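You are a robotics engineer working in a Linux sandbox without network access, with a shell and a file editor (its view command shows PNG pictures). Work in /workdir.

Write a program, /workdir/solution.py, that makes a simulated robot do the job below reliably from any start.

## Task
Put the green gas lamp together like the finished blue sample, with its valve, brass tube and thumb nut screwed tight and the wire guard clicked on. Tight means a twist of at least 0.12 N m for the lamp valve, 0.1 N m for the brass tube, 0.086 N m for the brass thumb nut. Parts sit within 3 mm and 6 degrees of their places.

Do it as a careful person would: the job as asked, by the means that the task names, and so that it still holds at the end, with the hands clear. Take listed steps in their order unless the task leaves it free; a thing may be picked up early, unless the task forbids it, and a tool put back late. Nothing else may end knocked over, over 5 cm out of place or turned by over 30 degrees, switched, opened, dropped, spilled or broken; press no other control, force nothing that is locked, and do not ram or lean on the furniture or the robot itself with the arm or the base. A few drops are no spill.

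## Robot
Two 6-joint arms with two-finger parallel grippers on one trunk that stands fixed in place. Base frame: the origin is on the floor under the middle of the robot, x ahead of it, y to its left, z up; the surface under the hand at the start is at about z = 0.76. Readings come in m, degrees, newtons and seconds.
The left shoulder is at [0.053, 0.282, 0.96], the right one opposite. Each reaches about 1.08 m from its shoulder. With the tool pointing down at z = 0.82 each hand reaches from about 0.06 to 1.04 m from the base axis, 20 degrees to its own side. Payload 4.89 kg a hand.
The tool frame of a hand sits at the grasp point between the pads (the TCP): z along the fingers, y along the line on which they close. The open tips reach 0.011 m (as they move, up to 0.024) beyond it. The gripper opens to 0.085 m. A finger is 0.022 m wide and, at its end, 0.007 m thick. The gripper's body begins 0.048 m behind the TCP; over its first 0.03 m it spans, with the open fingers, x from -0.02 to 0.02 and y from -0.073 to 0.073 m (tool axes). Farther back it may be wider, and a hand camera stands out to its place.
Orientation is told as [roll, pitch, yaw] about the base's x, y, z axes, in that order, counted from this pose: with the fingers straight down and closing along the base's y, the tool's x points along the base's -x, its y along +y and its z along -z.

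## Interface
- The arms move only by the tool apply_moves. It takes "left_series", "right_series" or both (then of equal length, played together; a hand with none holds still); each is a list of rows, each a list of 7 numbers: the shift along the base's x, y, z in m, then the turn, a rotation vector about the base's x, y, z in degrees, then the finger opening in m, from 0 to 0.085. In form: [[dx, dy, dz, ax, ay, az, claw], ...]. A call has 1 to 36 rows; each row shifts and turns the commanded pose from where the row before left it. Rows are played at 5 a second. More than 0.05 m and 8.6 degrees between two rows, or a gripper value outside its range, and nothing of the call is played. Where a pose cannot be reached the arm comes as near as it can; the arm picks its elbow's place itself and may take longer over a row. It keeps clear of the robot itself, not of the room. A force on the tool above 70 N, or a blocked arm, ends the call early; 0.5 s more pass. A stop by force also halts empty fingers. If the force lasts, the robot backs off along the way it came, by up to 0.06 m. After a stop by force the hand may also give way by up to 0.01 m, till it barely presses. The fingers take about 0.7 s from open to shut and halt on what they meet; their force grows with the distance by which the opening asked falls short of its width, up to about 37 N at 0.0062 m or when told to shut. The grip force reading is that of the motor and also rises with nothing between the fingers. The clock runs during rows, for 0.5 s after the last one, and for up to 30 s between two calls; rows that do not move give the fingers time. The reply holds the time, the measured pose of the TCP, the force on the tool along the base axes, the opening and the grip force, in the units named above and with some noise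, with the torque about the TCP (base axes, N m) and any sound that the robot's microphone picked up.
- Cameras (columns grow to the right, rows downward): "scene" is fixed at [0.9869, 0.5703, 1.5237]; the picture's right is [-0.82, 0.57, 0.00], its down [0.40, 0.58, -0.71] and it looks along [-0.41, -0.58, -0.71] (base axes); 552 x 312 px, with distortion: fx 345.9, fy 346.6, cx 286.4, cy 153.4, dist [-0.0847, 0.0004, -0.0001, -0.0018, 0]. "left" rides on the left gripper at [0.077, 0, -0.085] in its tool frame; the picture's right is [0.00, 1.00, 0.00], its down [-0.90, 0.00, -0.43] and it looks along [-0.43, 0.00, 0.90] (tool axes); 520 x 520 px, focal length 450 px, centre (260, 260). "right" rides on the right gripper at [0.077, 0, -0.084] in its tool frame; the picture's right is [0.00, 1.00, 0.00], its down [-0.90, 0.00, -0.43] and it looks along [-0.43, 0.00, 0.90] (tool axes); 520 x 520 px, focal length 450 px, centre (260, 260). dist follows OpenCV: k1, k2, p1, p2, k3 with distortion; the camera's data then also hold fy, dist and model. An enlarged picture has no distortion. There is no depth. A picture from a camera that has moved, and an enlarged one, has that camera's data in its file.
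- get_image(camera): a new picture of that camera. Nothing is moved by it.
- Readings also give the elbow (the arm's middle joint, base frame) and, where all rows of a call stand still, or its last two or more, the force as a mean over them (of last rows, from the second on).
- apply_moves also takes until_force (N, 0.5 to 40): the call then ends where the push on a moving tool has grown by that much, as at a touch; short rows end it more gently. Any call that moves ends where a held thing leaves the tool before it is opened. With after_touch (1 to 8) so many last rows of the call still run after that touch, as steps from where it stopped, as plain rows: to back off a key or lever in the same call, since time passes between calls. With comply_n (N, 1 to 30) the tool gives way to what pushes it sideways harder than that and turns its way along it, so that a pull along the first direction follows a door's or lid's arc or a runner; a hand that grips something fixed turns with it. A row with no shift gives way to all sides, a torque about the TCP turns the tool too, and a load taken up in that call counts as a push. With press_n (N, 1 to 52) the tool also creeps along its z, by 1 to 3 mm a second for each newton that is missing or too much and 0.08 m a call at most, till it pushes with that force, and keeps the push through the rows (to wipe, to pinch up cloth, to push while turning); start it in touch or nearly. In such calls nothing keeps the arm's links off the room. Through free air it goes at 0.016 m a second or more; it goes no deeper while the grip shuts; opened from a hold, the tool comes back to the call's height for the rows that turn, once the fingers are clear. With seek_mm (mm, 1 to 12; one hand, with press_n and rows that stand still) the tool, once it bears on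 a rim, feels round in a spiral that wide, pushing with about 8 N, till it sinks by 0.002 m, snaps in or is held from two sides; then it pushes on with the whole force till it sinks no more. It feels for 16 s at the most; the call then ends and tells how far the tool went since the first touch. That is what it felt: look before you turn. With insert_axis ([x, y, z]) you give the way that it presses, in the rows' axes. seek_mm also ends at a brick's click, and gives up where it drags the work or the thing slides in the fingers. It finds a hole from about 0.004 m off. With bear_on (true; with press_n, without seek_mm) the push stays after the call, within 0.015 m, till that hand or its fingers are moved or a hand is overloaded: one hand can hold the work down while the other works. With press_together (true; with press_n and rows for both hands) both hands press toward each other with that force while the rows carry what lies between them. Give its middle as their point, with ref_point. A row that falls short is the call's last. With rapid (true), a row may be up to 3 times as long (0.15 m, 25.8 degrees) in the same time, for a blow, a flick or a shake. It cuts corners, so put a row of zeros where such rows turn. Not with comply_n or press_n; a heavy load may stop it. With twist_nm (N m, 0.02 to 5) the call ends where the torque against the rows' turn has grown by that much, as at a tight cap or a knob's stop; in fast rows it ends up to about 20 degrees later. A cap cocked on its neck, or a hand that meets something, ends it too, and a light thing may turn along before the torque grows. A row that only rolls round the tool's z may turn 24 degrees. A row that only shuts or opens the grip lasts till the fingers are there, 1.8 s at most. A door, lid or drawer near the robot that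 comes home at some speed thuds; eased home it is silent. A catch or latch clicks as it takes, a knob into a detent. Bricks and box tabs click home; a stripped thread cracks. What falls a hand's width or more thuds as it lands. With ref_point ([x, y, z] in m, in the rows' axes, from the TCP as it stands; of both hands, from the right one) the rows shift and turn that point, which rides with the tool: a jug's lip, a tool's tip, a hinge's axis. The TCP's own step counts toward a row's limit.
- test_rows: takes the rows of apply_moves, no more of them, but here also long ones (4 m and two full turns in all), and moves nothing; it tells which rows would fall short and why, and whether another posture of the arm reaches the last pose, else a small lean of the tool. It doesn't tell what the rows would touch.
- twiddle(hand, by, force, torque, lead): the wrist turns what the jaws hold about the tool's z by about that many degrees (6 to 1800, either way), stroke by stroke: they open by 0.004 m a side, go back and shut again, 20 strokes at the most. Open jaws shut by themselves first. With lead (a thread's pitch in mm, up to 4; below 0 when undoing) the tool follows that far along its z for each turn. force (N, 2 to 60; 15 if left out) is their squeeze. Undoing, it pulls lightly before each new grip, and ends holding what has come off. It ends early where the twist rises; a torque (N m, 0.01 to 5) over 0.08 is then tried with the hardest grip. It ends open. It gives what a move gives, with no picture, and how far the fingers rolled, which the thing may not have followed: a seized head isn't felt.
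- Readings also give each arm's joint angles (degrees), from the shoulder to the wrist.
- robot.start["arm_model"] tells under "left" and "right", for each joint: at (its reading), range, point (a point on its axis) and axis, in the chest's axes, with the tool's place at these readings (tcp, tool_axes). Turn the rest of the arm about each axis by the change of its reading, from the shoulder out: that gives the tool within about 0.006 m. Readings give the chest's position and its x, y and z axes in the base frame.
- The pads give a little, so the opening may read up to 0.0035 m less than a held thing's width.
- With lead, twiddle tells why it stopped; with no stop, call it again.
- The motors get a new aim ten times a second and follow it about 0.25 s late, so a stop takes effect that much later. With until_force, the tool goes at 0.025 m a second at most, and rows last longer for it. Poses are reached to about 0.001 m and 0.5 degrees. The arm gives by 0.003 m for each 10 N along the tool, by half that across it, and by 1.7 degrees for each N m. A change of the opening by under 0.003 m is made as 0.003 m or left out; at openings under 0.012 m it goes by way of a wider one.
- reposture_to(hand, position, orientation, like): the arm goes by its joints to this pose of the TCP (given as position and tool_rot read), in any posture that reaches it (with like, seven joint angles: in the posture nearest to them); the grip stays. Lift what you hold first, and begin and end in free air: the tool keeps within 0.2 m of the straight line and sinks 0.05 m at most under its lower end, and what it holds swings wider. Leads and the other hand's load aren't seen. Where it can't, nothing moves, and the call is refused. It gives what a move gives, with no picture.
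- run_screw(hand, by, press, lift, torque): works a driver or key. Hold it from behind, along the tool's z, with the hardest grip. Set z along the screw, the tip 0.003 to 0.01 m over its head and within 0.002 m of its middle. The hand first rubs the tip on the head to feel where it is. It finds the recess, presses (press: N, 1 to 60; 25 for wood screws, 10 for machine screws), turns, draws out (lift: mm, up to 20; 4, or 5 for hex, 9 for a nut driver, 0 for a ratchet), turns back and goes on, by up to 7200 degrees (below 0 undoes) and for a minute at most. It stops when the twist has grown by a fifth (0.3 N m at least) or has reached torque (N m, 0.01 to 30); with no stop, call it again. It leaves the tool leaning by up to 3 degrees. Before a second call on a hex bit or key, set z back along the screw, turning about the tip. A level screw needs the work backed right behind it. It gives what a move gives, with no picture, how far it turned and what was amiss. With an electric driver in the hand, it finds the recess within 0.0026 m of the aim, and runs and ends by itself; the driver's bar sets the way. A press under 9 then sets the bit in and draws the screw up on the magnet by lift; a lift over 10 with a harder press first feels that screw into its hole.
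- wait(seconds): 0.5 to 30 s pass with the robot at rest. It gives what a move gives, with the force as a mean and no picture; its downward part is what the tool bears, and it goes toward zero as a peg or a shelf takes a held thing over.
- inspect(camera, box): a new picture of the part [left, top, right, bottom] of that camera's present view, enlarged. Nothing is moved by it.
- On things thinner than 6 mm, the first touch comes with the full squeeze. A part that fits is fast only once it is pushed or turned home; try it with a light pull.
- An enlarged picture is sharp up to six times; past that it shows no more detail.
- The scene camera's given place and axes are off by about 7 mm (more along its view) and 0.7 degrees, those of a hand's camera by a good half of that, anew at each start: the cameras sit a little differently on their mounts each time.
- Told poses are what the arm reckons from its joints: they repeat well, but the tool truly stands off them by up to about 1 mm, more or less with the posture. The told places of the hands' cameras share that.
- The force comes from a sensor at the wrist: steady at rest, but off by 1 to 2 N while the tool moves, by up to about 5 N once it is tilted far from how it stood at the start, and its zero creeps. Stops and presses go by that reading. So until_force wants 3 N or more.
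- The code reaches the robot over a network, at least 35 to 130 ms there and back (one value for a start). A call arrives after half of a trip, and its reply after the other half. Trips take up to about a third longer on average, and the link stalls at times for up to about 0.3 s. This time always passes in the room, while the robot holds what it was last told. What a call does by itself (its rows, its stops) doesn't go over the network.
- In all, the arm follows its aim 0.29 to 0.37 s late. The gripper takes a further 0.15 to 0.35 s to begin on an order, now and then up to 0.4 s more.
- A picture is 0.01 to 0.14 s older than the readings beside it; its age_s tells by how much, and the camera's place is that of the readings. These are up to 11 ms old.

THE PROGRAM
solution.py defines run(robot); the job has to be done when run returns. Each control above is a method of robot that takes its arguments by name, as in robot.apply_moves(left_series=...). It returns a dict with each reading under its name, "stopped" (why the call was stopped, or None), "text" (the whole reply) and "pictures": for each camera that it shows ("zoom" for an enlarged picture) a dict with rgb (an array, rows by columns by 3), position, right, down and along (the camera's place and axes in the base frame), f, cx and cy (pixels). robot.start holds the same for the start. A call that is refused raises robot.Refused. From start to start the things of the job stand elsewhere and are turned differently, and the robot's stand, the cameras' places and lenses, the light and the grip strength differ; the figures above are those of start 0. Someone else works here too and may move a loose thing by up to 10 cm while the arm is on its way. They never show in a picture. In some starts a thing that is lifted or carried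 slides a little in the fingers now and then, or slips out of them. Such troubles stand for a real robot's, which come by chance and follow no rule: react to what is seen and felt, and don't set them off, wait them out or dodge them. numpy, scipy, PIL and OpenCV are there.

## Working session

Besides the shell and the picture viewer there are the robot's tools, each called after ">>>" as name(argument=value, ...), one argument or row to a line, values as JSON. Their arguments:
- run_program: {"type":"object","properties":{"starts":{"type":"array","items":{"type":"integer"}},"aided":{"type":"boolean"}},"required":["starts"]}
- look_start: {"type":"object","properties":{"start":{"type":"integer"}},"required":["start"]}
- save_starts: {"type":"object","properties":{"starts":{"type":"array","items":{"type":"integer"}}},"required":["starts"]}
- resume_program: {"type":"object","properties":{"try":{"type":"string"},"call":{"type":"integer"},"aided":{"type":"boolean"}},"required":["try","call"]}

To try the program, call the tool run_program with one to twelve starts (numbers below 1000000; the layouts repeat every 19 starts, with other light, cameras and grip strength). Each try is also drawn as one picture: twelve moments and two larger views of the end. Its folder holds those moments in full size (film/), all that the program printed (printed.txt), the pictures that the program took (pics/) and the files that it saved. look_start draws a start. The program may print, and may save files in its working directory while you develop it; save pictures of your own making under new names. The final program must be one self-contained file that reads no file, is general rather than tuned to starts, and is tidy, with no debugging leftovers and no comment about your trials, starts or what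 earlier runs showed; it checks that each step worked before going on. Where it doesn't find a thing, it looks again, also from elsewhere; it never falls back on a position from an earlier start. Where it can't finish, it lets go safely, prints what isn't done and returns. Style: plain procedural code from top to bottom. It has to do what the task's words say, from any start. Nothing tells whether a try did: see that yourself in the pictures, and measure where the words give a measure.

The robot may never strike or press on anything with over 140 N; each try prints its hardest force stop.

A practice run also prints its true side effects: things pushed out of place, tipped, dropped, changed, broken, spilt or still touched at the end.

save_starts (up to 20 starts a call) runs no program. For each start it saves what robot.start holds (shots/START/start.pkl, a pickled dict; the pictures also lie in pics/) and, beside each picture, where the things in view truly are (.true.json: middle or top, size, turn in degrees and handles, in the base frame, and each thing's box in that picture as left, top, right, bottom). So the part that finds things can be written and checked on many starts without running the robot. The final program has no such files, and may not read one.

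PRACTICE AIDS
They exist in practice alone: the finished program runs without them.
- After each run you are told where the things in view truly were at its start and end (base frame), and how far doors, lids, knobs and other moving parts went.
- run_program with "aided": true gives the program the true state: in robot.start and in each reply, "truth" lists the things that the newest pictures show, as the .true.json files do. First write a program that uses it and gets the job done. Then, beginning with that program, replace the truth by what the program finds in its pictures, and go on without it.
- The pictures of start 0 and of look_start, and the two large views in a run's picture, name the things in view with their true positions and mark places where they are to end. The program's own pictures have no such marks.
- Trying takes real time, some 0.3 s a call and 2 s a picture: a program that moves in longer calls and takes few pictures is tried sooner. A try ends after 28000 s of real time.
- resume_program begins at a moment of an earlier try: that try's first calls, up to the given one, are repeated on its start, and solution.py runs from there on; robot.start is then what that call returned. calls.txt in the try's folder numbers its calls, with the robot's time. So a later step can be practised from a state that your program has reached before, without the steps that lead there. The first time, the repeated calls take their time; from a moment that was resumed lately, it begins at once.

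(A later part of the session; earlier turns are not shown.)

```bash
cd /workdir && cat src/30_fit* src/40_arm*
```

```text
# ---------------------------------------------------------------- fitting a shape to a picture

def project(view, points):
    local = (points - view["at"]) @ view["axes"]
    return view["f"] * local[..., :2] / np.maximum(local[..., 2:], 1e-4) + view["centre"]


def sample(image, pixels):
    flat = pixels.reshape(-1, pixels.shape[-2], 2).astype(np.float32)
    values = cv2.remap(image, flat[..., 0], flat[..., 1], cv2.INTER_LINEAR, borderMode=cv2.BORDER_REPLICATE)
    return values.reshape(pixels.shape[:-1] + image.shape[2:])


def in_picture(pixels, margin=2):
    return ((pixels > margin) & (pixels < 519 - margin)).all(-1)


def inside(shape, points):
    hit = np.zeros(points.shape[:-1], bool)
    for body in shape:
        local = (points - body["origin"]) @ body["axes"]
        rows, cols = body["raster"].shape
        row = np.clip(local[..., 2] * 1e4 + 1.5, 0, rows - 1).astype(int)
        col = np.minimum(np.hypot(local[..., 0], local[..., 1]) * 1e4 + 0.5, cols - 1).astype(int)
        hit |= body["raster"][row, col] > 0
    return hit


def outline(shape, eye, hiding):
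    """Points and tangents of the rims and silhouettes that show from eye, in the part's frame."""
    points, tangents = [], []
    for body in shape:
        own = (eye - body["origin"]) @ body["axes"]
        own_points, own_tangents = [], []
        for (r0, s0), (r1, s1) in zip(body["profile"], body["profile"][1:]):
            if body["rims"] and r0 > 0:
                a = np.linspace(0, 2 * np.pi, int(24 + 3000 * r0), endpoint=False)
                own_points.append(np.stack([r0 * np.cos(a), r0 * np.sin(a), s0 + 0 * a], 1))
                own_tangents.append(np.stack([-np.sin(a), np.cos(a), 0 * a], 1))
            if s1 - s0 < 2 * MM:
                continue
            cosine = (r0 + (r1 - r0) / (s1 - s0) * (own[2] - s0)) / max(np.hypot(own[0], own[1]), 1e-6)
            if abs(cosine) < 1:
                for a in np.arctan2(own[1], own[0]) + np.arccos(cosine) * np.array([-1, 1]):
                    ends = np.array([[r * np.cos(a), r * np.sin(a), s] for r, s in ((r0, s0), (r1, s1))])
                    t = np.linspace(0.08, 0.92, min(24, int(2 + 700 * (s1 - s0))))[:, None]
                    own_points.append(ends[0] + t * (ends[1] - ends[0]))
                    own_tangents.append(np.tile(unit(ends[1] - ends[0]), (len(t), 1)))
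        if own_points:
            points.append(np.vstack(own_points) @ body["axes"].T + body["origin"])
            tangents.append(np.vstack(own_tangents) @ body["axes"].T)
    points, tangents = np.vstack(points + [np.zeros((0, 3))]), np.vstack(tangents + [np.zeros((0, 3))])
    rays = (eye - points) / np.linalg.norm(eye - points, axis=1, keepdims=True)
    steps = np.r_[0.5:6:0.5, 6:100:1.5] * MM
    shows = ~inside(hiding, points[:, None] + rays[:, None] * steps[:, None]).any(1)
    return points[shows], tangents[shows]


def edges_in(view, name, pose):
    """The part's visible edge points (base frame), their pixels and their normals in the picture."""
    at, axes = pose
    part = OWNER.get(name, name)
    on_lamp = part in now.built or at[2] > TABLE + 0.08 and gap(at, now.things["cartridge"][0]) < 0.01
    hiding = [body for body in stacked({part, *now.built} if on_lamp else [part], name) if body["paint"] != CLEAR or name != "glass"]
    points, tangents = outline(SHAPES[name], (view["at"] - at) @ axes, hiding)
    points, tangents = points @ axes.T + at, tangents @ axes.T
    pixels = project(view, points)
    along = project(view, points + tangents * 1e-4) - pixels
    normals = along[:, ::-1] * [1, -1] / np.maximum(np.linalg.norm(along, axis=1, keepdims=True), 1e-9)
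    between_fingers = np.abs((points - view["tool"][0]) @ view["tool"][1][:, 1]) < view["opening"] / 2
    keep = in_picture(pixels) & (between_fingers | (sample(view["fingers"], pixels) < 0.5))
    keep &= sample(view["screened"], pixels) < 0.5
    return points[keep], pixels[keep], normals[keep]


def nearest_edges(view, pixels, normals, reach):
    """How far along each normal the picture's edge lies (pixels), and how clear it is (0 to 1)."""
    offsets = np.linspace(-reach, reach, 25)
    step = max(1.0, reach / 12)
    image = cv2.GaussianBlur(view["image"], (0, 0), step * 0.8)
    line = pixels[:, None] + normals[:, None] * offsets[:, None]
    slope = np.linalg.norm(sample(image, line + normals[:, None] * step) - sample(image, line - normals[:, None] * step), axis=2)
    peak = (slope[:, 1:-1] >= slope[:, :-2]) & (slope[:, 1:-1] > slope[:, 2:])
    merit = peak * np.sqrt(slope[:, 1:-1]) * np.exp(-0.5 * (offsets[1:-1] / (0.6 * reach)) ** 2)
    best = merit.argmax(1) + 1
    before, top, after = (slope[np.arange(len(best)), best + k] for k in (-1, 0, 1))
    shift = np.clip(0.5 * (before - after) / np.minimum(before - 2 * top + after, -1e-6), -0.5, 0.5)
    clarity = np.clip((top - 0.05) / 0.15, 0, 1) * peak.any(1)
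    return offsets[best] + shift * (offsets[1] - offsets[0]), clarity


def best_shifts(view, name, pose, radius):
    """Slides the outline across the picture by up to radius (m); gives (score, shift in pixels) of the best places."""
    _, pixels, normals = edges_in(view, name, pose)
    if len(pixels) < 20:
        return [(0.0, np.zeros(2))]
    reach = radius * view["f"] / np.linalg.norm(pose[0] - view["at"])
    step = max(1.0, reach / 24)
    image = cv2.GaussianBlur(view["image"], (0, 0), step * 0.8)
    dx, dy = (cv2.Sobel(image, -1, *order, scale=step / 4) for order in ((1, 0), (0, 1)))
    tensor = np.dstack([(dx * dx).sum(2), 2 * (dx * dy).sum(2), (dy * dy).sum(2)])
    line = np.arange(-reach, reach + step / 2, step)
    shifts = np.stack(np.meshgrid(line, line), -1).reshape(-1, 2)
    thin = slice(None, None, 1 + len(pixels) // 300)
    nx, ny = normals[thin].T
    values = sample(tensor, pixels[thin] + shifts[:, None])
    across = np.sqrt(np.maximum((values * np.stack([nx * nx, nx * ny, ny * ny], 1)).sum(2), 0))
    lengthwise = np.sqrt(np.maximum((values * np.stack([ny * ny, -nx * ny, nx * nx], 1)).sum(2), 0))
    slope = np.maximum(across - lengthwise, 0)
    scores = (slope / (slope + 0.12)).mean(1).astype(np.float32)
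    peaks = np.flatnonzero(scores == cv2.dilate(scores.reshape(len(line), -1), np.ones((3, 3), np.uint8)).ravel())
    return [(scores[peak], shifts[peak]) for peak in peaks[np.argsort(-scores[peaks])[:3]]]


def refine(views, name, pose, slack, frame=np.eye(3), reaches=(1.5, 1.0, 0.6, 0.4, 0.3, 0.3), prior=None):
    """Pulls the pose onto the pictures' edges. slack: how far it may be off along (mm) and
    about (degrees) the axes of frame. Gives the pose and the share of the outline that matches."""
    slack = np.array(slack, float) * np.repeat([MM, np.pi / 180], 3) + 1e-7
    at, axes = pose
    prior = pose if prior is None else prior
    match = 0.0
    for reach in reaches:
        middle = at + axes[:, 2] * MIDDLE[name]
        gone = np.r_[middle - prior[0] - prior[1][:, 2] * MIDDLE[name], Rotation.from_matrix(axes @ prior[1].T).as_rotvec()]
        normal = np.eye(6)
        pull = -(gone.reshape(2, 3) @ frame).ravel() / slack
        matches = []
        for view in views:
            points, pixels, normals = edges_in(view, name, (at, axes))
            if len(points) < 20:
                return (at, axes), 0.0
            size = np.linalg.norm(middle - view["at"]) / view["f"]
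            span = max(reach * MM / size, 2.0)
            offset, clarity = nearest_edges(view, pixels, normals, span)
            moves = [axis * 1e-5 for axis in frame.T] + [np.cross(axis, points - middle) * 1e-5 for axis in frame.T]
            slopes = np.stack([((project(view, points + m) - pixels) * normals).sum(1) for m in moves], 1) * 1e5 * slack
            weight = clarity / (1 + (offset / (0.4 * span)) ** 2) / (0.6 * span) ** 2
            normal += slopes.T @ (slopes * weight[:, None])
            pull += slopes.T @ (offset * weight)
            matches.append(np.minimum(2 * clarity, 1) * (np.abs(offset) < 0.6 * span))
        shift, spin = (np.linalg.solve(normal, pull) * slack).reshape(2, 3) @ frame.T
        axes = Rotation.from_rotvec(spin).as_matrix() @ axes
        at = middle + shift - axes[:, 2] * MIDDLE[name]
        match = np.concatenate(matches).mean()
    return (at, axes), match


def ray_to_plane(view, pixel, point, normal=UP):
    ray = np.append((pixel - view["centre"]) / view["f"], 1) @ view["axes"].T
    return view["at"] + ray * ((point - view["at"]) @ normal) / (ray @ normal)


def slides(view, name, poses, radius, normal=UP):
    """Shifts each pose in a plane by up to radius. Gives (shifted pose, pose) where the outline matches, the best first."""
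    found = []
    for pose in poses:
        middle = middle_of(name, pose)
        for score, shift in best_shifts(view, name, pose, radius):
            found.append((score, shifted(pose, ray_to_plane(view, project(view, middle) + shift, middle, normal) - middle), pose))
    return [entry[1:] for entry in sorted(found, key=lambda entry: -entry[0])]


def best_of(fits):
    return max(fits, key=lambda fit: fit[1])


# ---------------------------------------------------------------- the arms: reach and clearance

LIMITS = np.array([[-120, 120], [-60, 105], [14, 155], [-55, 260], [22, 158], [-168, 168]])
UPPER_ARM, FOREARM, WRIST_SIDE, WRIST_AHEAD, TOOL_LENGTH = 0.425, 0.392, 0.134, 0.1, 0.242


def shoulder(hand):
    return np.array([0.06, 0.42 * SIDE[hand], 0.96])


def joints_for(hand, pose):
    """The six joint angles that put the tool at pose, elbow up; the elbow's is 0 when out of reach."""
    side, x, z = SIDE[hand], pose[1][:, 0], pose[1][:, 2]
    wrist = pose[0] - TOOL_LENGTH * z - shoulder(hand)
    swing = np.arctan2(wrist[1], wrist[0]) + np.arcsin(side * WRIST_SIDE / max(np.hypot(*wrist[:2]), WRIST_SIDE))
    ahead = heading(np.degrees(swing))
    across = cross(UP, ahead)
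    link = unit(cross(across, -z) + 1e-9)
    pitch = np.arctan2(-link[2], link @ ahead)
    out, rise = wrist @ ahead - WRIST_AHEAD * np.cos(pitch), wrist[2] + WRIST_AHEAD * np.sin(pitch)
    elbow = np.arccos(np.clip((out ** 2 + rise ** 2 - UPPER_ARM ** 2 - FOREARM ** 2) / (2 * UPPER_ARM * FOREARM), -1, 1))
    lift = np.arctan2(out, rise) - np.arctan2(FOREARM * np.sin(elbow), UPPER_ARM + FOREARM * np.cos(elbow))
    roll = -side * np.arctan2(x @ cross(z, -link), x @ -link)
    return np.degrees([-side * swing, lift, elbow, lift + elbow - pitch, np.arccos(np.clip(-side * z @ across, -1, 1)), roll])


def links_at(hand, joints):
    """The elbow, the three corners of the wrist, and the tool's axes at these joint angles."""
    side = SIDE[hand]
    _, lift, elbow, wrist, lean, roll = np.radians(joints)
    ahead = heading(-side * joints[0])
    across = cross(UP, ahead)
    link = ahead * np.cos(lift + elbow - wrist) - UP * np.sin(lift + elbow - wrist)
    corners = shoulder(hand) + np.cumsum([UPPER_ARM * (ahead * np.sin(lift) + UP * np.cos(lift)),
                                          FOREARM * (ahead * np.sin(lift + elbow) + UP * np.cos(lift + elbow)),
                                          -side * WRIST_SIDE * across, WRIST_AHEAD * link], 0)
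    z = -side * across * np.cos(lean) - cross(link, across) * np.sin(lean)
    x = -link * np.cos(roll) + side * cross(z, link) * np.sin(roll)
    return corners, np.stack([x, cross(z, x), z], 1)


def tip_length(opening):
    """How far the finger tips reach beyond the TCP."""
    return np.interp(opening / MM, [8, 20, 32, 50, 60, 70, 85], [24.5, 24.3, 23.5, 20.8, 19.1, 16.3, 10.9]) * MM


def hand_balls(opening):
    """Balls (x, y, z, radius) that cover the gripper, in the tool frame; the first twelve are the tips."""
    half, tip = opening / MM / 2, tip_length(opening) / MM
    balls = [(x, s * (half + 3.5), tip - z, 4) for z in (4, 9) for x in (-7.5, 0, 7.5) for s in (-1, 1)]
    balls += [(x, s * (half + 7), tip - z, 8) for z in (15, 24, 33) for x in (-4.5, 4.5) for s in (-1, 1)]
    balls += [(0, s * y, z, r) for s in (-1, 1)
              for y, z, r in ((half + 12, tip - 48, 16), (half + 20, tip - 64, 19), (48 + 0.15 * half, -78, 19), (24, -68, 21))]
    balls += [(0, 0, -68, 21), (81, 0, -99, 20), (55, 0, -112, 12)] + [(0, 0, z, 43) for z in range(-120, -290, -32)]
    return np.array(balls) * MM


# Balls along each part's own axis: (height, radius) in mm.
BALLS = dict(valve=[(15, 23), (28, 20)], holder=[(8, 33)], tube=[(7, 11), (20, 11), (30, 7)], burner=[(8, 14)],
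             mantle=[(8, 12), (23, 12)], glass=[(10, 27), (39, 29), (68, 27)], guard=[(6, 33), (40, 35), (74, 33), (105, 10)],
             hood=[(8, 39)], nut=[(6, 13)])
# Each thing's rough outline: (radius, up to this height) in mm.
STEPS = dict(cartridge=[(58, 22), (55, 72), (41, 88), (18, 103)], sample=[(59, 75), (41, 235), (14, 256)],
             valve=[(16, 34), (4, 43)], holder=[(33, 15)], tube=[(9, 35)], burner=[(11, 21)], mantle=[(11, 33)],
             glass=[(25, 78)], guard=[(32, 85), (9, 114)], hood=[(38, 6), (22, 10), (11, 21)], nut=[(11, 13)])


def posts_of(name, pose):
    """Vertical cylinders (x, y, radius, top) that cover a thing."""
    at, axes = pose
    steps = np.array(STEPS[name]) * MM
    if not is_lying(pose):
        found = [(*at[:2], r, at[2] + h * (axes[2, 2] > 0)) for r, h in steps]
    else:
        found, across = [], unit(cross(UP, axes[:, 2]))
        for height in np.linspace(0.004, steps[-1, 1] - 0.004, int(steps[-1, 1] / 0.012) + 2):
            r, middle = steps[steps[:, 1] >= height][0, 0], at + axes[:, 2] * height
            for aside in np.linspace(-1, 1, int(r / 0.007)) * max(r - 0.009, 0) if r > 0.014 else [0]:
                found.append((*(middle + across * aside)[:2], min(r + MM, 0.011), middle[2] + r))
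    if name == "valve":
        knob = at + axes @ [0.022, 0, 0.0177]
        found.append((*knob[:2], 0.011, knob[2] + 0.008))
    if name in ("cartridge", "sample"):
        found += [(*(at + axes @ heading(a) * r)[:2], 0.015, at[2] + 0.02) for a in FEET for r in (0.065, 0.082)]
    return found


def posts(*without):
    things = [post for name, pose in now.things.items() if name not in without for post in posts_of(name, pose)]
    return np.array(things + now.clutter + [(9, 9, 0, 0)])


def distances(points, around):
    """From each point to the nearest post."""
    beside = np.hypot(points[:, :1] - around[:, 0], points[:, 1:2] - around[:, 1]) - around[:, 2]
    return np.sqrt((np.maximum(beside, 0) ** 2 + np.maximum(points[:, 2:] - around[:, 3], 0) ** 2).min(1))


def clearance(hand, pose, opening, around, load=None):
    """The least room (m) between the arm with its load and the posts or the table; -1 if out of reach."""
    joints = joints_for(hand, pose)
    if (joints < LIMITS[:, 0]).any() or (joints > LIMITS[:, 1]).any():
        return -1.0
    balls = hand_balls(opening)
    if load:
        name, held = load
        balls = np.vstack([balls] + [[*(held[0] + held[1][:, 2] * h * MM), r * MM] for h, r in BALLS[name]])
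    corners = links_at(hand, joints)[0]
    steps = np.array([-0.25, 0, 0.25, 0.5, 0.75, 0.88, 1])[:, None]
    arm = np.vstack([a + steps * (b - a) for a, b in zip(corners, corners[1:])])
    centres = np.vstack([arm, balls[:, :3] @ pose[1].T + pose[0]])
    radii = np.r_[np.full(len(arm), 0.05), balls[:, 3]]
    room = (distances(centres, around) - radii).min()
    bulky = np.r_[0:len(arm), len(arm) + 24:len(centres) - (len(BALLS[load[0]]) if load else 0)]
    bulky = bulky[centres[bulky, 0] + radii[bulky] > now.table[0] - 0.02]
    return min(room, (centres[bulky, 2] - radii[bulky]).min(initial=9) - TABLE)


# ---------------------------------------------------------------- the arms: moving

def call(control, **arguments):
    try:
        now.reading = getattr(now.robot, control)(**arguments)
    except now.robot.Refused as refusal:
        raise Setback(f"{control} was refused: {refusal}")
    now.sounds += [text for text in now.reading["text"].splitlines() if text.startswith("heard")]
    return now.reading


def tool(hand):
    """The measured pose of the TCP, in heights that put the table at TABLE."""
    rotation = Rotation.from_euler("xyz", now.reading[hand + "_tool_rot"], degrees=True).as_matrix()
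    return np.array(now.reading[hand + "_position"]) - UP * now.rise[hand], rotation @ tool_axes(0)


def width(hand):
    return now.reading[hand + "_grip_width"]


def play(hand, poses, **options):
    """Plays the poses, one a row. Gives the reason if the robot stopped early."""
    rows = [[*(b[0] - a[0]), *turn_between(a[1], b[1]), now.claw[hand]] for a, b in zip([now.aim[hand]] + poses, poses)]
    for first in range(0, len(rows), 36):
        stopped = call("apply_moves", **{hand + "_series": np.array(rows[first:first + 36]).tolist()}, **options)["stopped"]
        if stopped:
            now.aim[hand] = tool(hand)
            if "left the tool" in stopped:
                name, now.load[hand] = (now.load[hand] or ["part"])[0], None
                raise Setback(f"the {name} has slipped out of the fingers")
            return stopped
    now.aim[hand] = poses[-1]
    return None


def between(start, end, share):
    spin = Rotation.from_rotvec(turn_between(start[1], end[1]) * share, degrees=True).as_matrix()
    return start[0] + (end[0] - start[0]) * share, spin @ start[1]


def line(start, end, step):
    count = int(max(np.linalg.norm(end[0] - start[0]) / step, np.linalg.norm(turn_between(start[1], end[1])) / 8)) + 1
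    return [between(start, end, share) for share in np.arange(1, count + 1) / count]


def glide(hand, poses, **options):
    """Plays poses in free air, lets the arm settle and takes note of what it falls short by."""
    stopped = play(hand, poses + poses[-1:] * 2, **options)
    if stopped:
        raise Setback(f"the {hand} hand was stopped: {stopped}")
    off = np.linalg.norm(tool(hand)[0] - poses[-1][0])
    if off > 0.008:
        now.aim[hand] = tool(hand)
        raise Setback(f"the {hand} hand fell {off / MM:.0f} mm short")
    now.aim[hand] = between(poses[-1], tool(hand), 0.5 if off < MM else 1)


def move(hand, pose, step=0.02):
    glide(hand, line(now.aim[hand], pose, step))


def feel(hand, pose, force, step=0.002):
    """Moves straight toward pose till something pushes back; tells whether it did."""
    return bool(play(hand, line(now.aim[hand], pose, step), until_force=force))


def set_claw(hand, opening, pause=1):
    now.claw[hand] = float(np.clip(opening, 0, 0.085))
    play(hand, [now.aim[hand]] * pause)


def sweep(hand, start, end, step):
    """Poses on a straight line, with the wrist's joints turning evenly, so that none winds up."""
    first, last = joints_for(hand, start), joints_for(hand, end)
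    if np.abs(last - first)[4:].max() < 45 and np.linalg.norm(turn_between(start[1], end[1])) < 45:
        return line(start, end, step)
    count = int(max(np.linalg.norm(end[0] - start[0]) / step, np.linalg.norm(turn_between(start[1], end[1])) / 7.5)) + 1
    while True:
        poses = [(start[0] + (end[0] - start[0]) * t, links_at(hand, first + (last - first) * t)[1])
                 for t in np.arange(1, count + 1) / count]
        widest = max(np.linalg.norm(turn_between(a[1], b[1])) for a, b in zip([start] + poses, poses))
        if widest < 8.2:
            return poses
        count = int(count * widest / 8) + 1


HIGH = TABLE + 0.14  # with the TCP this high, the fingers pass over any loose part


def route(hand, start, end, openings, load):
    """The best of many ways that keep clear, as three legs: up, across and down; the fingers have one
    opening on the first and another on the rest. An empty hand crosses high if it can; a load stays
    low and over the table."""
    around = posts()
    ends = [(pose[0], clearance(hand, pose, opening, around, load)) for pose, opening in zip((start, end), openings)]
    via = np.tile([start[0], start[0], end[0], end[0]], (900, 1, 1))
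    via[:, 1:3, 2] = max(start[0][2], end[0][2]) + np.r_[np.arange(16) * 0.015, now.chance.uniform(-0.05, 0.2, 884)][:, None]
    via[500:, 1:3, 2] = via[500:, ::3, 2] + now.chance.uniform(0, 0.25, (400, 2))
    via[16:, 1:3] += now.chance.normal([-0.04, 0, 0], [0.06, 0.06, 0.02], (884, 2, 3))
    lengths = np.linalg.norm(np.diff(via, axis=1), axis=2)
    low = (via[:, 1:3, 2].min(1) < HIGH) * (not load)
    costs = lengths.sum(1) + 2 * lengths[:, 1] * low + np.repeat([0, 0.06, 0.25], [16, 484, 400])

    def is_clear(pose, opening, margin):
        need = min([margin] + [max(room, -0.004) - 0.002 + 0.15 * np.linalg.norm(pose[0] - at) for at, room in ends])
        far_from_ends = min(np.linalg.norm(pose[0] - at) for at, _ in ends) > 0.03
        if load and far_from_ends:
            at, axes = compose(pose, load[1])
            lowest = min(at[2] + axes[2, 2] * h * MM - r * MM for h, r in BALLS[load[0]])
            if lowest < TABLE + 0.01 or inset(at) < 0.02:
                return False
        return clearance(hand, pose, opening, around, load) >= need

    step = 0.025 if load else 0.04
    for margin in (0.025, 0.012):
        for way in via[np.argsort(costs)]:
            first, second = (way[1], start[1]), (way[2], end[1])
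            if not (is_clear(first, max(openings), margin) and is_clear(second, openings[1], margin)):
                continue
            legs = [line(start, first, step), sweep(hand, first, second, step), line(second, end, step)]
            if all(is_clear(pose, opening, margin) for leg, opening in zip(legs, (openings[0], max(openings), openings[1])) for pose in leg):
                return [leg + leg[-1:] for leg in legs]
    raise Setback(f"no clear way for the {hand} hand")


def travel(hand, pose, opening=None):
    """A longer move round whatever is in the way. The other hand makes room first. Down among the
    parts it goes by feel, since one of them may have been moved."""
    for other in SIDE:
        if other != hand and not now.parked[other]:
            park(other)
    now.parked[hand] = False
    up, across, down = route(hand, now.aim[hand], pose, (width(hand), opening or width(hand)), now.load[hand])
    if opening and abs(opening - width(hand)) > 2 * MM:
        glide(hand, up)
        up, now.claw[hand] = [], float(opening)
    hanging = np.linalg.norm(now.load[hand][1][0]) if now.load[hand] else 0
    if pose[0][2] - hanging > HIGH or across[-1][0][2] - pose[0][2] < 0.01:
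        glide(hand, up + across + down)
    else:
        count = sum(at[2] - hanging > HIGH for at, _ in down)
        glide(hand, up + across + down[:count])
        glide(hand, down[count:], until_force=10)


def park(hand):
    pose = np.array([0.48, 0.4 * SIDE[hand], 1.08]), tool_axes(0)
    glide(hand, sum(route(hand, now.aim[hand], pose, [width(hand)] * 2, None), []))
    now.parked[hand] = True


def inset(at):
    """How far a point lies inside the table's edges."""
    near, far, right, left = now.table
    return min(at[0] - near, far - at[0], at[1] - right, left - at[1])
```

```bash
cd /workdir && cat src/50_camera* src/55_find*
```

```text
# ---------------------------------------------------------------- taking pictures

def middle_of(name, pose):
    return pose[0] + pose[1][:, 2] * MIDDLE[name]


def blot(view, mask, points):
    """Fills in the part of the picture that the points span."""
    points = points[(points - view["at"]) @ view["axes"][:, 2] > 0.01]
    if len(points) > 2:
        cv2.fillConvexPoly(mask, cv2.convexHull(np.clip(project(view, points), -2e4, 2e4).astype(np.int32)), 1)


def hull_of(shape, pose, grown=0.0):
    """For each of a shape's solids, points round it."""
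    ring = np.array([heading(a) for a in range(0, 360, 20)])
    return [(np.vstack([ring * (r + grown) + UP * (s + way * grown) for r, s in body["profile"] for way in (-1, 1)])
             @ body["axes"].T + body["origin"]) @ pose[1].T + pose[0] for body in shape]


def camera_of(hand, pose):
    """A hand's camera with its tool at pose."""
    at, axes = compose(pose, now.mount[hand])
    return dict(at=at, axes=axes, f=450, centre=259.5)


def view_from(hand, picture):
    view = dict(camera_of(hand, tool(hand)), f=picture["f"], centre=np.array([picture["cx"], picture["cy"]]) - 0.5,
                rgb=picture["rgb"], image=np.log(picture["rgb"].astype(np.float32) + 30), hand=hand, tool=tool(hand),
                opening=width(hand), fingers=np.zeros((520, 520), np.float32), screened=np.zeros((520, 520), np.float32))
    half, tip, grown = width(hand) / MM / 2, tip_length(width(hand)) / MM, 0.6 if now.calibrated[hand] else 5
    for side in (-1, 1):
        for x, ys, zs in ((11, (half, half + 7.5), (tip - 38, tip)), (11, (half, half + 14), (tip - 38, tip - 5)),
                          (19, (half - 2, half + 36), (tip - 62, tip - 33))):
            box = np.array([(a * (x + grown), side * (y + b * grown), z + c * grown)
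                            for a in (-1, 1) for y, b in zip(ys, (-1, 1)) for z, c in zip(zs, (-1, 1))]) * MM
            blot(view, view["fingers"], box @ view["tool"][1].T + view["tool"][0])
    return view


def wide_view(hand):
    return view_from(hand, now.robot.get_image(camera=hand)["pictures"][hand])


def close_view(hand, name, pose, spare=0.006):
    """An enlarged picture of a part where it is thought to be."""
    points = np.vstack(hull_of(SHAPES[name], pose, spare))
    pixels = np.clip(project(camera_of(hand, tool(hand)), points), 0, 520)
    size = int(np.clip(np.ptp(pixels, axis=0).max(), 88, 500))
    corner = np.clip((pixels.min(0) + pixels.max(0) - size) / 2, 0, 520 - size).astype(int)
    box = [*corner.tolist(), *(corner + size).tolist()]
    view = view_from(hand, now.robot.inspect(camera=hand, box=box)["pictures"]["zoom"])
    distance = gap(view["at"], middle_of(name, pose))
    in_front = {other: at for other, at in now.things.items()
                if pose[0][2] < TABLE + 0.04 and gap(at[0], pose[0]) > 0.02 and gap(view["at"], middle_of(other, at)) < distance}
    if now.load[hand]:
        in_front[now.load[hand][0]] = compose(view["tool"], now.load[hand][1])
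    for other, at in in_front.items():
        for points in hull_of(SHAPES[other], at, 2 * MM) if other != name else []:
            blot(view, view["screened"], points)
    return view


# ---------------------------------------------------------------- finding things on the table

def hues_of(view):
    """The picture in the terms of the paints: zero is the wood, the commonest warm colour."""
    logs = np.log(cv2.GaussianBlur(view["rgb"], (0, 0), 0.7).astype(np.float32) + 8)
    hues = np.dstack([logs[..., 0] - logs[..., 1], logs[..., 2] - logs[..., 1], logs.mean(2)])
    warmth = hues[..., 0] - hues[..., 1]
    return hues - np.median(hues[np.abs(warmth - np.percentile(warmth, 85)) < 0.25], 0)


def stressed(hues):
    """Lightness counts less than colour, and not at all on wood, where the shadows lie."""
    weight = 0.45 * np.clip(np.hypot(hues[..., 0], hues[..., 1]) * 5 - 0.6, 0, 1)
    return np.stack([hues[..., 0], hues[..., 1], hues[..., 2] * weight], -1).astype(np.float32)


def seen_in(view, image, points):
    """The image's values at points of the room; NaN where they are out of sight."""
    pixels = project(view, points)
    return np.where(in_picture(pixels) & (sample(view["fingers"], pixels) < 0.5), sample(image, pixels), np.nan)


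def cells(step):
    """Points of the table's plane, as far as the arms can come."""
    return np.stack(np.meshgrid(np.arange(0.3, 1.16, step), np.arange(-0.8, 0.8, step), [TABLE], indexing="ij"), -1)[:, :, 0]


def find_table(views):
    """The table's near, far, right and left edge, from where the wood shows."""
    grid = cells(0.005)
    wood = np.zeros(grid.shape[:2], np.uint8)
    for view in views:
        wood |= seen_in(view, np.linalg.norm(view["hues"][..., :2], axis=2), grid) < 0.22
    wood = cv2.morphologyEx(cv2.medianBlur(wood, 5), cv2.MORPH_OPEN, np.ones((9, 9), np.uint8))
    count, labels = cv2.connectedComponents(wood)
    if count < 2:
        raise Setback("no table shows")
    top = grid[labels == np.bincount(labels[labels > 0]).argmax()]
    return top[:, 0].min(), top[:, 0].max(), top[:, 1].min(), top[:, 1].max()


def shape_of(name):
    return stacked(now.built) if name == "cartridge" else SHAPES[name]


def skin_of(shape):
    """Points all over a shape, and their paints."""
    points, paints = [], []
    for body in shape:
        for a, b in zip(body["profile"], body["profile"][1:]):
            for r, s in np.linspace(a, b, int(np.linalg.norm(b - a) / 0.0008) + 2):
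                around = np.linspace(0, 2 * np.pi, int(r * 8000) + 4)
                points.append(np.stack([r * np.cos(around), r * np.sin(around), s + 0 * around], 1) @ body["axes"].T + body["origin"])
                paints.append(np.tile(RIM if body["paint"] == CLEAR and a[1] == b[1] > 0 else body["paint"], (len(around), 1)))
    return np.vstack(points), stressed(np.vstack(paints))


def likeness(view, skin, pose, reach):
    """Paints the part into the view, up to reach pixels off. Gives the best likeness (0 to 1), the
    share of the part that is in sight, and the shift."""
    points = skin[0] @ pose[1].T + pose[0]
    pixels = np.round(project(view, points)).astype(int)
    if not in_picture(pixels, reach + 9 - BORDER).all():
        return 0.0, 0.0, np.zeros(2)
    corner, size = pixels.min(0) - 7, np.ptp(pixels, axis=0) + 15
    order = np.argsort(points @ -view["axes"][:, 2])
    painted = np.zeros((size[1], size[0], 3), np.float32)
    painted[tuple((pixels - corner)[order, ::-1].T)] = skin[1][order]
    near = cv2.dilate(painted.any(2).astype(np.float32), np.ones((15, 15), np.uint8))
    painted = cv2.GaussianBlur(painted, (0, 0), 1.0)
    x, y = corner + BORDER - reach
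    window = np.s_[y:y + size[1] + 2 * reach, x:x + size[0] + 2 * reach]
    free = view["free"][window]
    hues = view["padded"][window] * free[..., None]
    power = (painted ** 2).sum(2)
    both, own, theirs = (cv2.matchTemplate(a, b, cv2.TM_CCORR)
                         for a, b in ((hues, painted), (free, power), ((hues ** 2).sum(2), near)))
    scores = 2 * both / (own + theirs + 1e-3)
    best = np.unravel_index((scores * np.minimum(own / power.sum() + 0.4, 1)).argmax(), scores.shape)
    return scores[best], own[best] / power.sum(), np.array(best[::-1]) - reach


BORDER = 150
# Lying: the foot's height over the table (mm), the tilt, and the rolls (degrees).
LYING = dict(valve=(16, 90, (78, -78)), tube=(8.5, 90, (0,)), guard=(33.2, 97.3, (0,)), burner=(11, 90, (0,)),
             mantle=(9.5, 87, (0,)), glass=(25, 90, (0,)), nut=(10.9, 90, (0,)))


def rests(name):
    """The ways in which a part can rest on the table, with its middle over the origin."""
    yaws = dict(cartridge=range(0, 120, 8), sample=range(0, 120, 8), valve=range(0, 360, 20), guard=range(0, 90, 15))
    ways = [(0, turn(UP, yaw)) for yaw in yaws.get(name, [0])]
    if name in LYING:
        height, tilt, rolls = LYING[name]
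        headings = range(0, 180 if name in ("glass", "nut") else 360, 10 if name == "guard" else 20)
        ways += [(height, turn(UP, yaw) @ turn(EY, tilt) @ turn(UP, roll)) for roll in rolls for yaw in headings]
    return [(UP * (TABLE + height * MM) - axes[:, 2] * [1, 1, 0] * MIDDLE[name], axes) for height, axes in ways]


def open_up(view, things):
    """Notes the pixels that show the table, or something on it other than these things."""
    top, taken = np.zeros((2, 520, 520), np.float32)
    near, far, right, left = now.table
    blot(view, top, np.array([(x, y, TABLE) for x in (near + 0.006, far + 0.3) for y in (right + 0.006, left - 0.006)]))
    for name, pose in things.items():
        for points in hull_of(SHAPES[name], pose, 0.004):
            blot(view, taken, points)
    view["free"] = np.pad(top * (1 - taken) * (1 - view["fingers"]), BORDER)
    view["padded"] = np.pad(stressed(view["hues"]), ((BORDER, BORDER), (BORDER, BORDER), (0, 0)))


# Half the size of a thing's main patch of colour, and that patch's height over the table (mm).
PATCH = dict(sample=(50, 70), cartridge=(50, 70), valve=(17, 18), holder=(30, 8), tube=(11, 10), burner=(10, 10),
             mantle=(11, 17), glass=(30, 50), guard=(45, 28), hood=(35, 8), nut=(10, 8))


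def hints(view, name):
    """(strength, place, view) wherever a patch of about the thing's colour and size shows within reach."""
    paint, hues = stressed(np.array(SHAPES[name][0]["paint"])), view["padded"]
    alike = np.clip(hues @ paint / (paint @ paint), 0, 1) * (hues @ unit(paint) > 0.8 * np.linalg.norm(hues, axis=2))
    spread = PATCH[name][0] * MM * view["f"] / (view["at"][2] - TABLE) * 0.6
    alike = cv2.resize((alike * view["free"]).astype(np.float32), None, fx=0.5, fy=0.5, interpolation=cv2.INTER_AREA)
    blobs = cv2.GaussianBlur(alike, (0, 0), spread / 2) - cv2.GaussianBlur(alike, (0, 0), spread)
    for row, col in np.argwhere((blobs == cv2.dilate(blobs, np.ones((9, 9), np.uint8))) & (blobs > 0.02)):
        at = ray_to_plane(view, np.array([col, row]) * 2 + 0.5 - BORDER, UP * (TABLE + PATCH[name][1] * MM)) * [1, 1, 0]
        if min(gap(at, shoulder(hand)) for hand in SIDE) < 1.02:
            yield blobs[row, col], at, view


def rated(views, view, skin, name, pose):
    """(score, name, pose) after a fit to one view's edges; the score draws on all views."""
    match = 0.7
    if name in ORDER:
        pose, match = refine([view], name, pose, slack_of(name, pose), level_frame(pose), (4, 3, 2, 2))
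    scores, shares = np.array([likeness(other, skin, pose, 12)[:2] for other in views]).T
    return 0.7 * scores @ shares ** 2 / ((shares ** 2).sum() + 0.1) + 0.3 * match, name, pose


def best_rest(view, skin, name, ways, at):
    """The way to rest, and the place near at, in which the thing looks most like the picture; None if it doesn't."""
    for _ in range(3):
        trials = [(*likeness(view, skin, shifted(way, at), 8 + PATCH[name][0] // 2), shifted(way, at)) for way in ways]
        score, _, shift, pose = max(trials, key=lambda trial: trial[0] * min(trial[1] + 0.4, 1))
        if score < 0.35:
            return None
        middle = middle_of(name, pose)
        by = ray_to_plane(view, project(view, middle) + shift, middle) - middle
        at = at + by
        if np.abs(shift).max() < 6 + PATCH[name][0] // 4:
            break
    return shifted(pose, by)


def candidates(views, name):
    """(score, name, pose) for the places where the thing might be."""
    skin, tried, found = skin_of(shape_of(name)), [], []
    kinds = [[way for way in rests(name) if is_lying(way) == lying] for lying in (False, True)]
    for _, at, view in sorted((hint for view in views for hint in hints(view, name)), key=lambda hint: -hint[0]):
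        if len(tried) >= (12 if name in ORDER else 3) or any(gap(at, other) < PATCH[name][0] * MM / 2 + 0.004 for other in tried):
            continue
        tried.append(at)
        poses = [best_rest(view, skin, name, ways, at) for ways in kinds if ways]
        found += [rated(views, view, skin, name, pose) for pose in poses if pose is not None]
    return found


def locate(views, wanted):
    """The poses of the wanted things that show. The big and plain ones go first and are then left out."""
    things = {}
    for group in (["sample"], ["cartridge"], ["hood", "valve"], ["holder", "tube", "nut", "mantle"], ["burner", "guard", "glass"],
                  ORDER):
        for view in views:
            open_up(view, things)
        found = [entry for name in group if name in wanted and name not in things for entry in candidates(views, name)]
        for score, name, pose in sorted(found, key=lambda entry: -entry[0]):
            middle = middle_of(name, pose)
            taken = any(gap(middle, post) < post[2] + 0.003 for other in things for post in posts_of(other, things[other]))
            if score > 0.62 and name not in things and not taken and inset(middle) > 0:
                things[name] = pose
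        if "cartridge" in things:
            things.update({name: shifted(things["cartridge"], UP * SEAT[name]) for name in now.built})
    return things


def find_clutter(views, things):
    """Posts for whatever else stands on the table: columns that no view looks through."""
    grid = cells(0.015)
    columns = grid.reshape(-1, 1, 3) + UP * np.arange(0.004, 0.25, 0.01)[:, None]
    odd = []
    for view in views:
        open_up(view, things)
        strange = (np.hypot(view["hues"][..., 0], view["hues"][..., 1]) > 0.25) | (view["hues"][..., 2] < -0.6)
        strange = cv2.morphologyEx(strange.astype(np.float32), cv2.MORPH_CLOSE, np.ones((9, 9), np.uint8))
        free = view["free"][BORDER:-BORDER, BORDER:-BORDER] > 0
        odd.append(seen_in(view, np.where(free, strange, np.nan).astype(np.float32), columns))
    filled = ~(np.array(odd) < 0.5).any(0) & (np.array(odd) > 0.5).any(0)
    levels = np.cumprod(filled, 1).sum(1).reshape(grid.shape[:2]).astype(np.uint8)
    levels = np.minimum(levels, np.maximum(cv2.medianBlur(levels, 3), 1))
    known = np.array([post for name, pose in things.items() for post in posts_of(name, pose)] + [(9, 9, 0, 0)])
    places, heights = grid[levels > 0], levels[levels > 0] * 0.01
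    return [(*at[:2], 0.012, TABLE + height) for at, height, apart in zip(places, heights, distances(places, known))
            if apart > 0.02 and inset(at) > 0.02 and min(gap(at, shoulder(hand)) for hand in SIDE) < 1.05]
```

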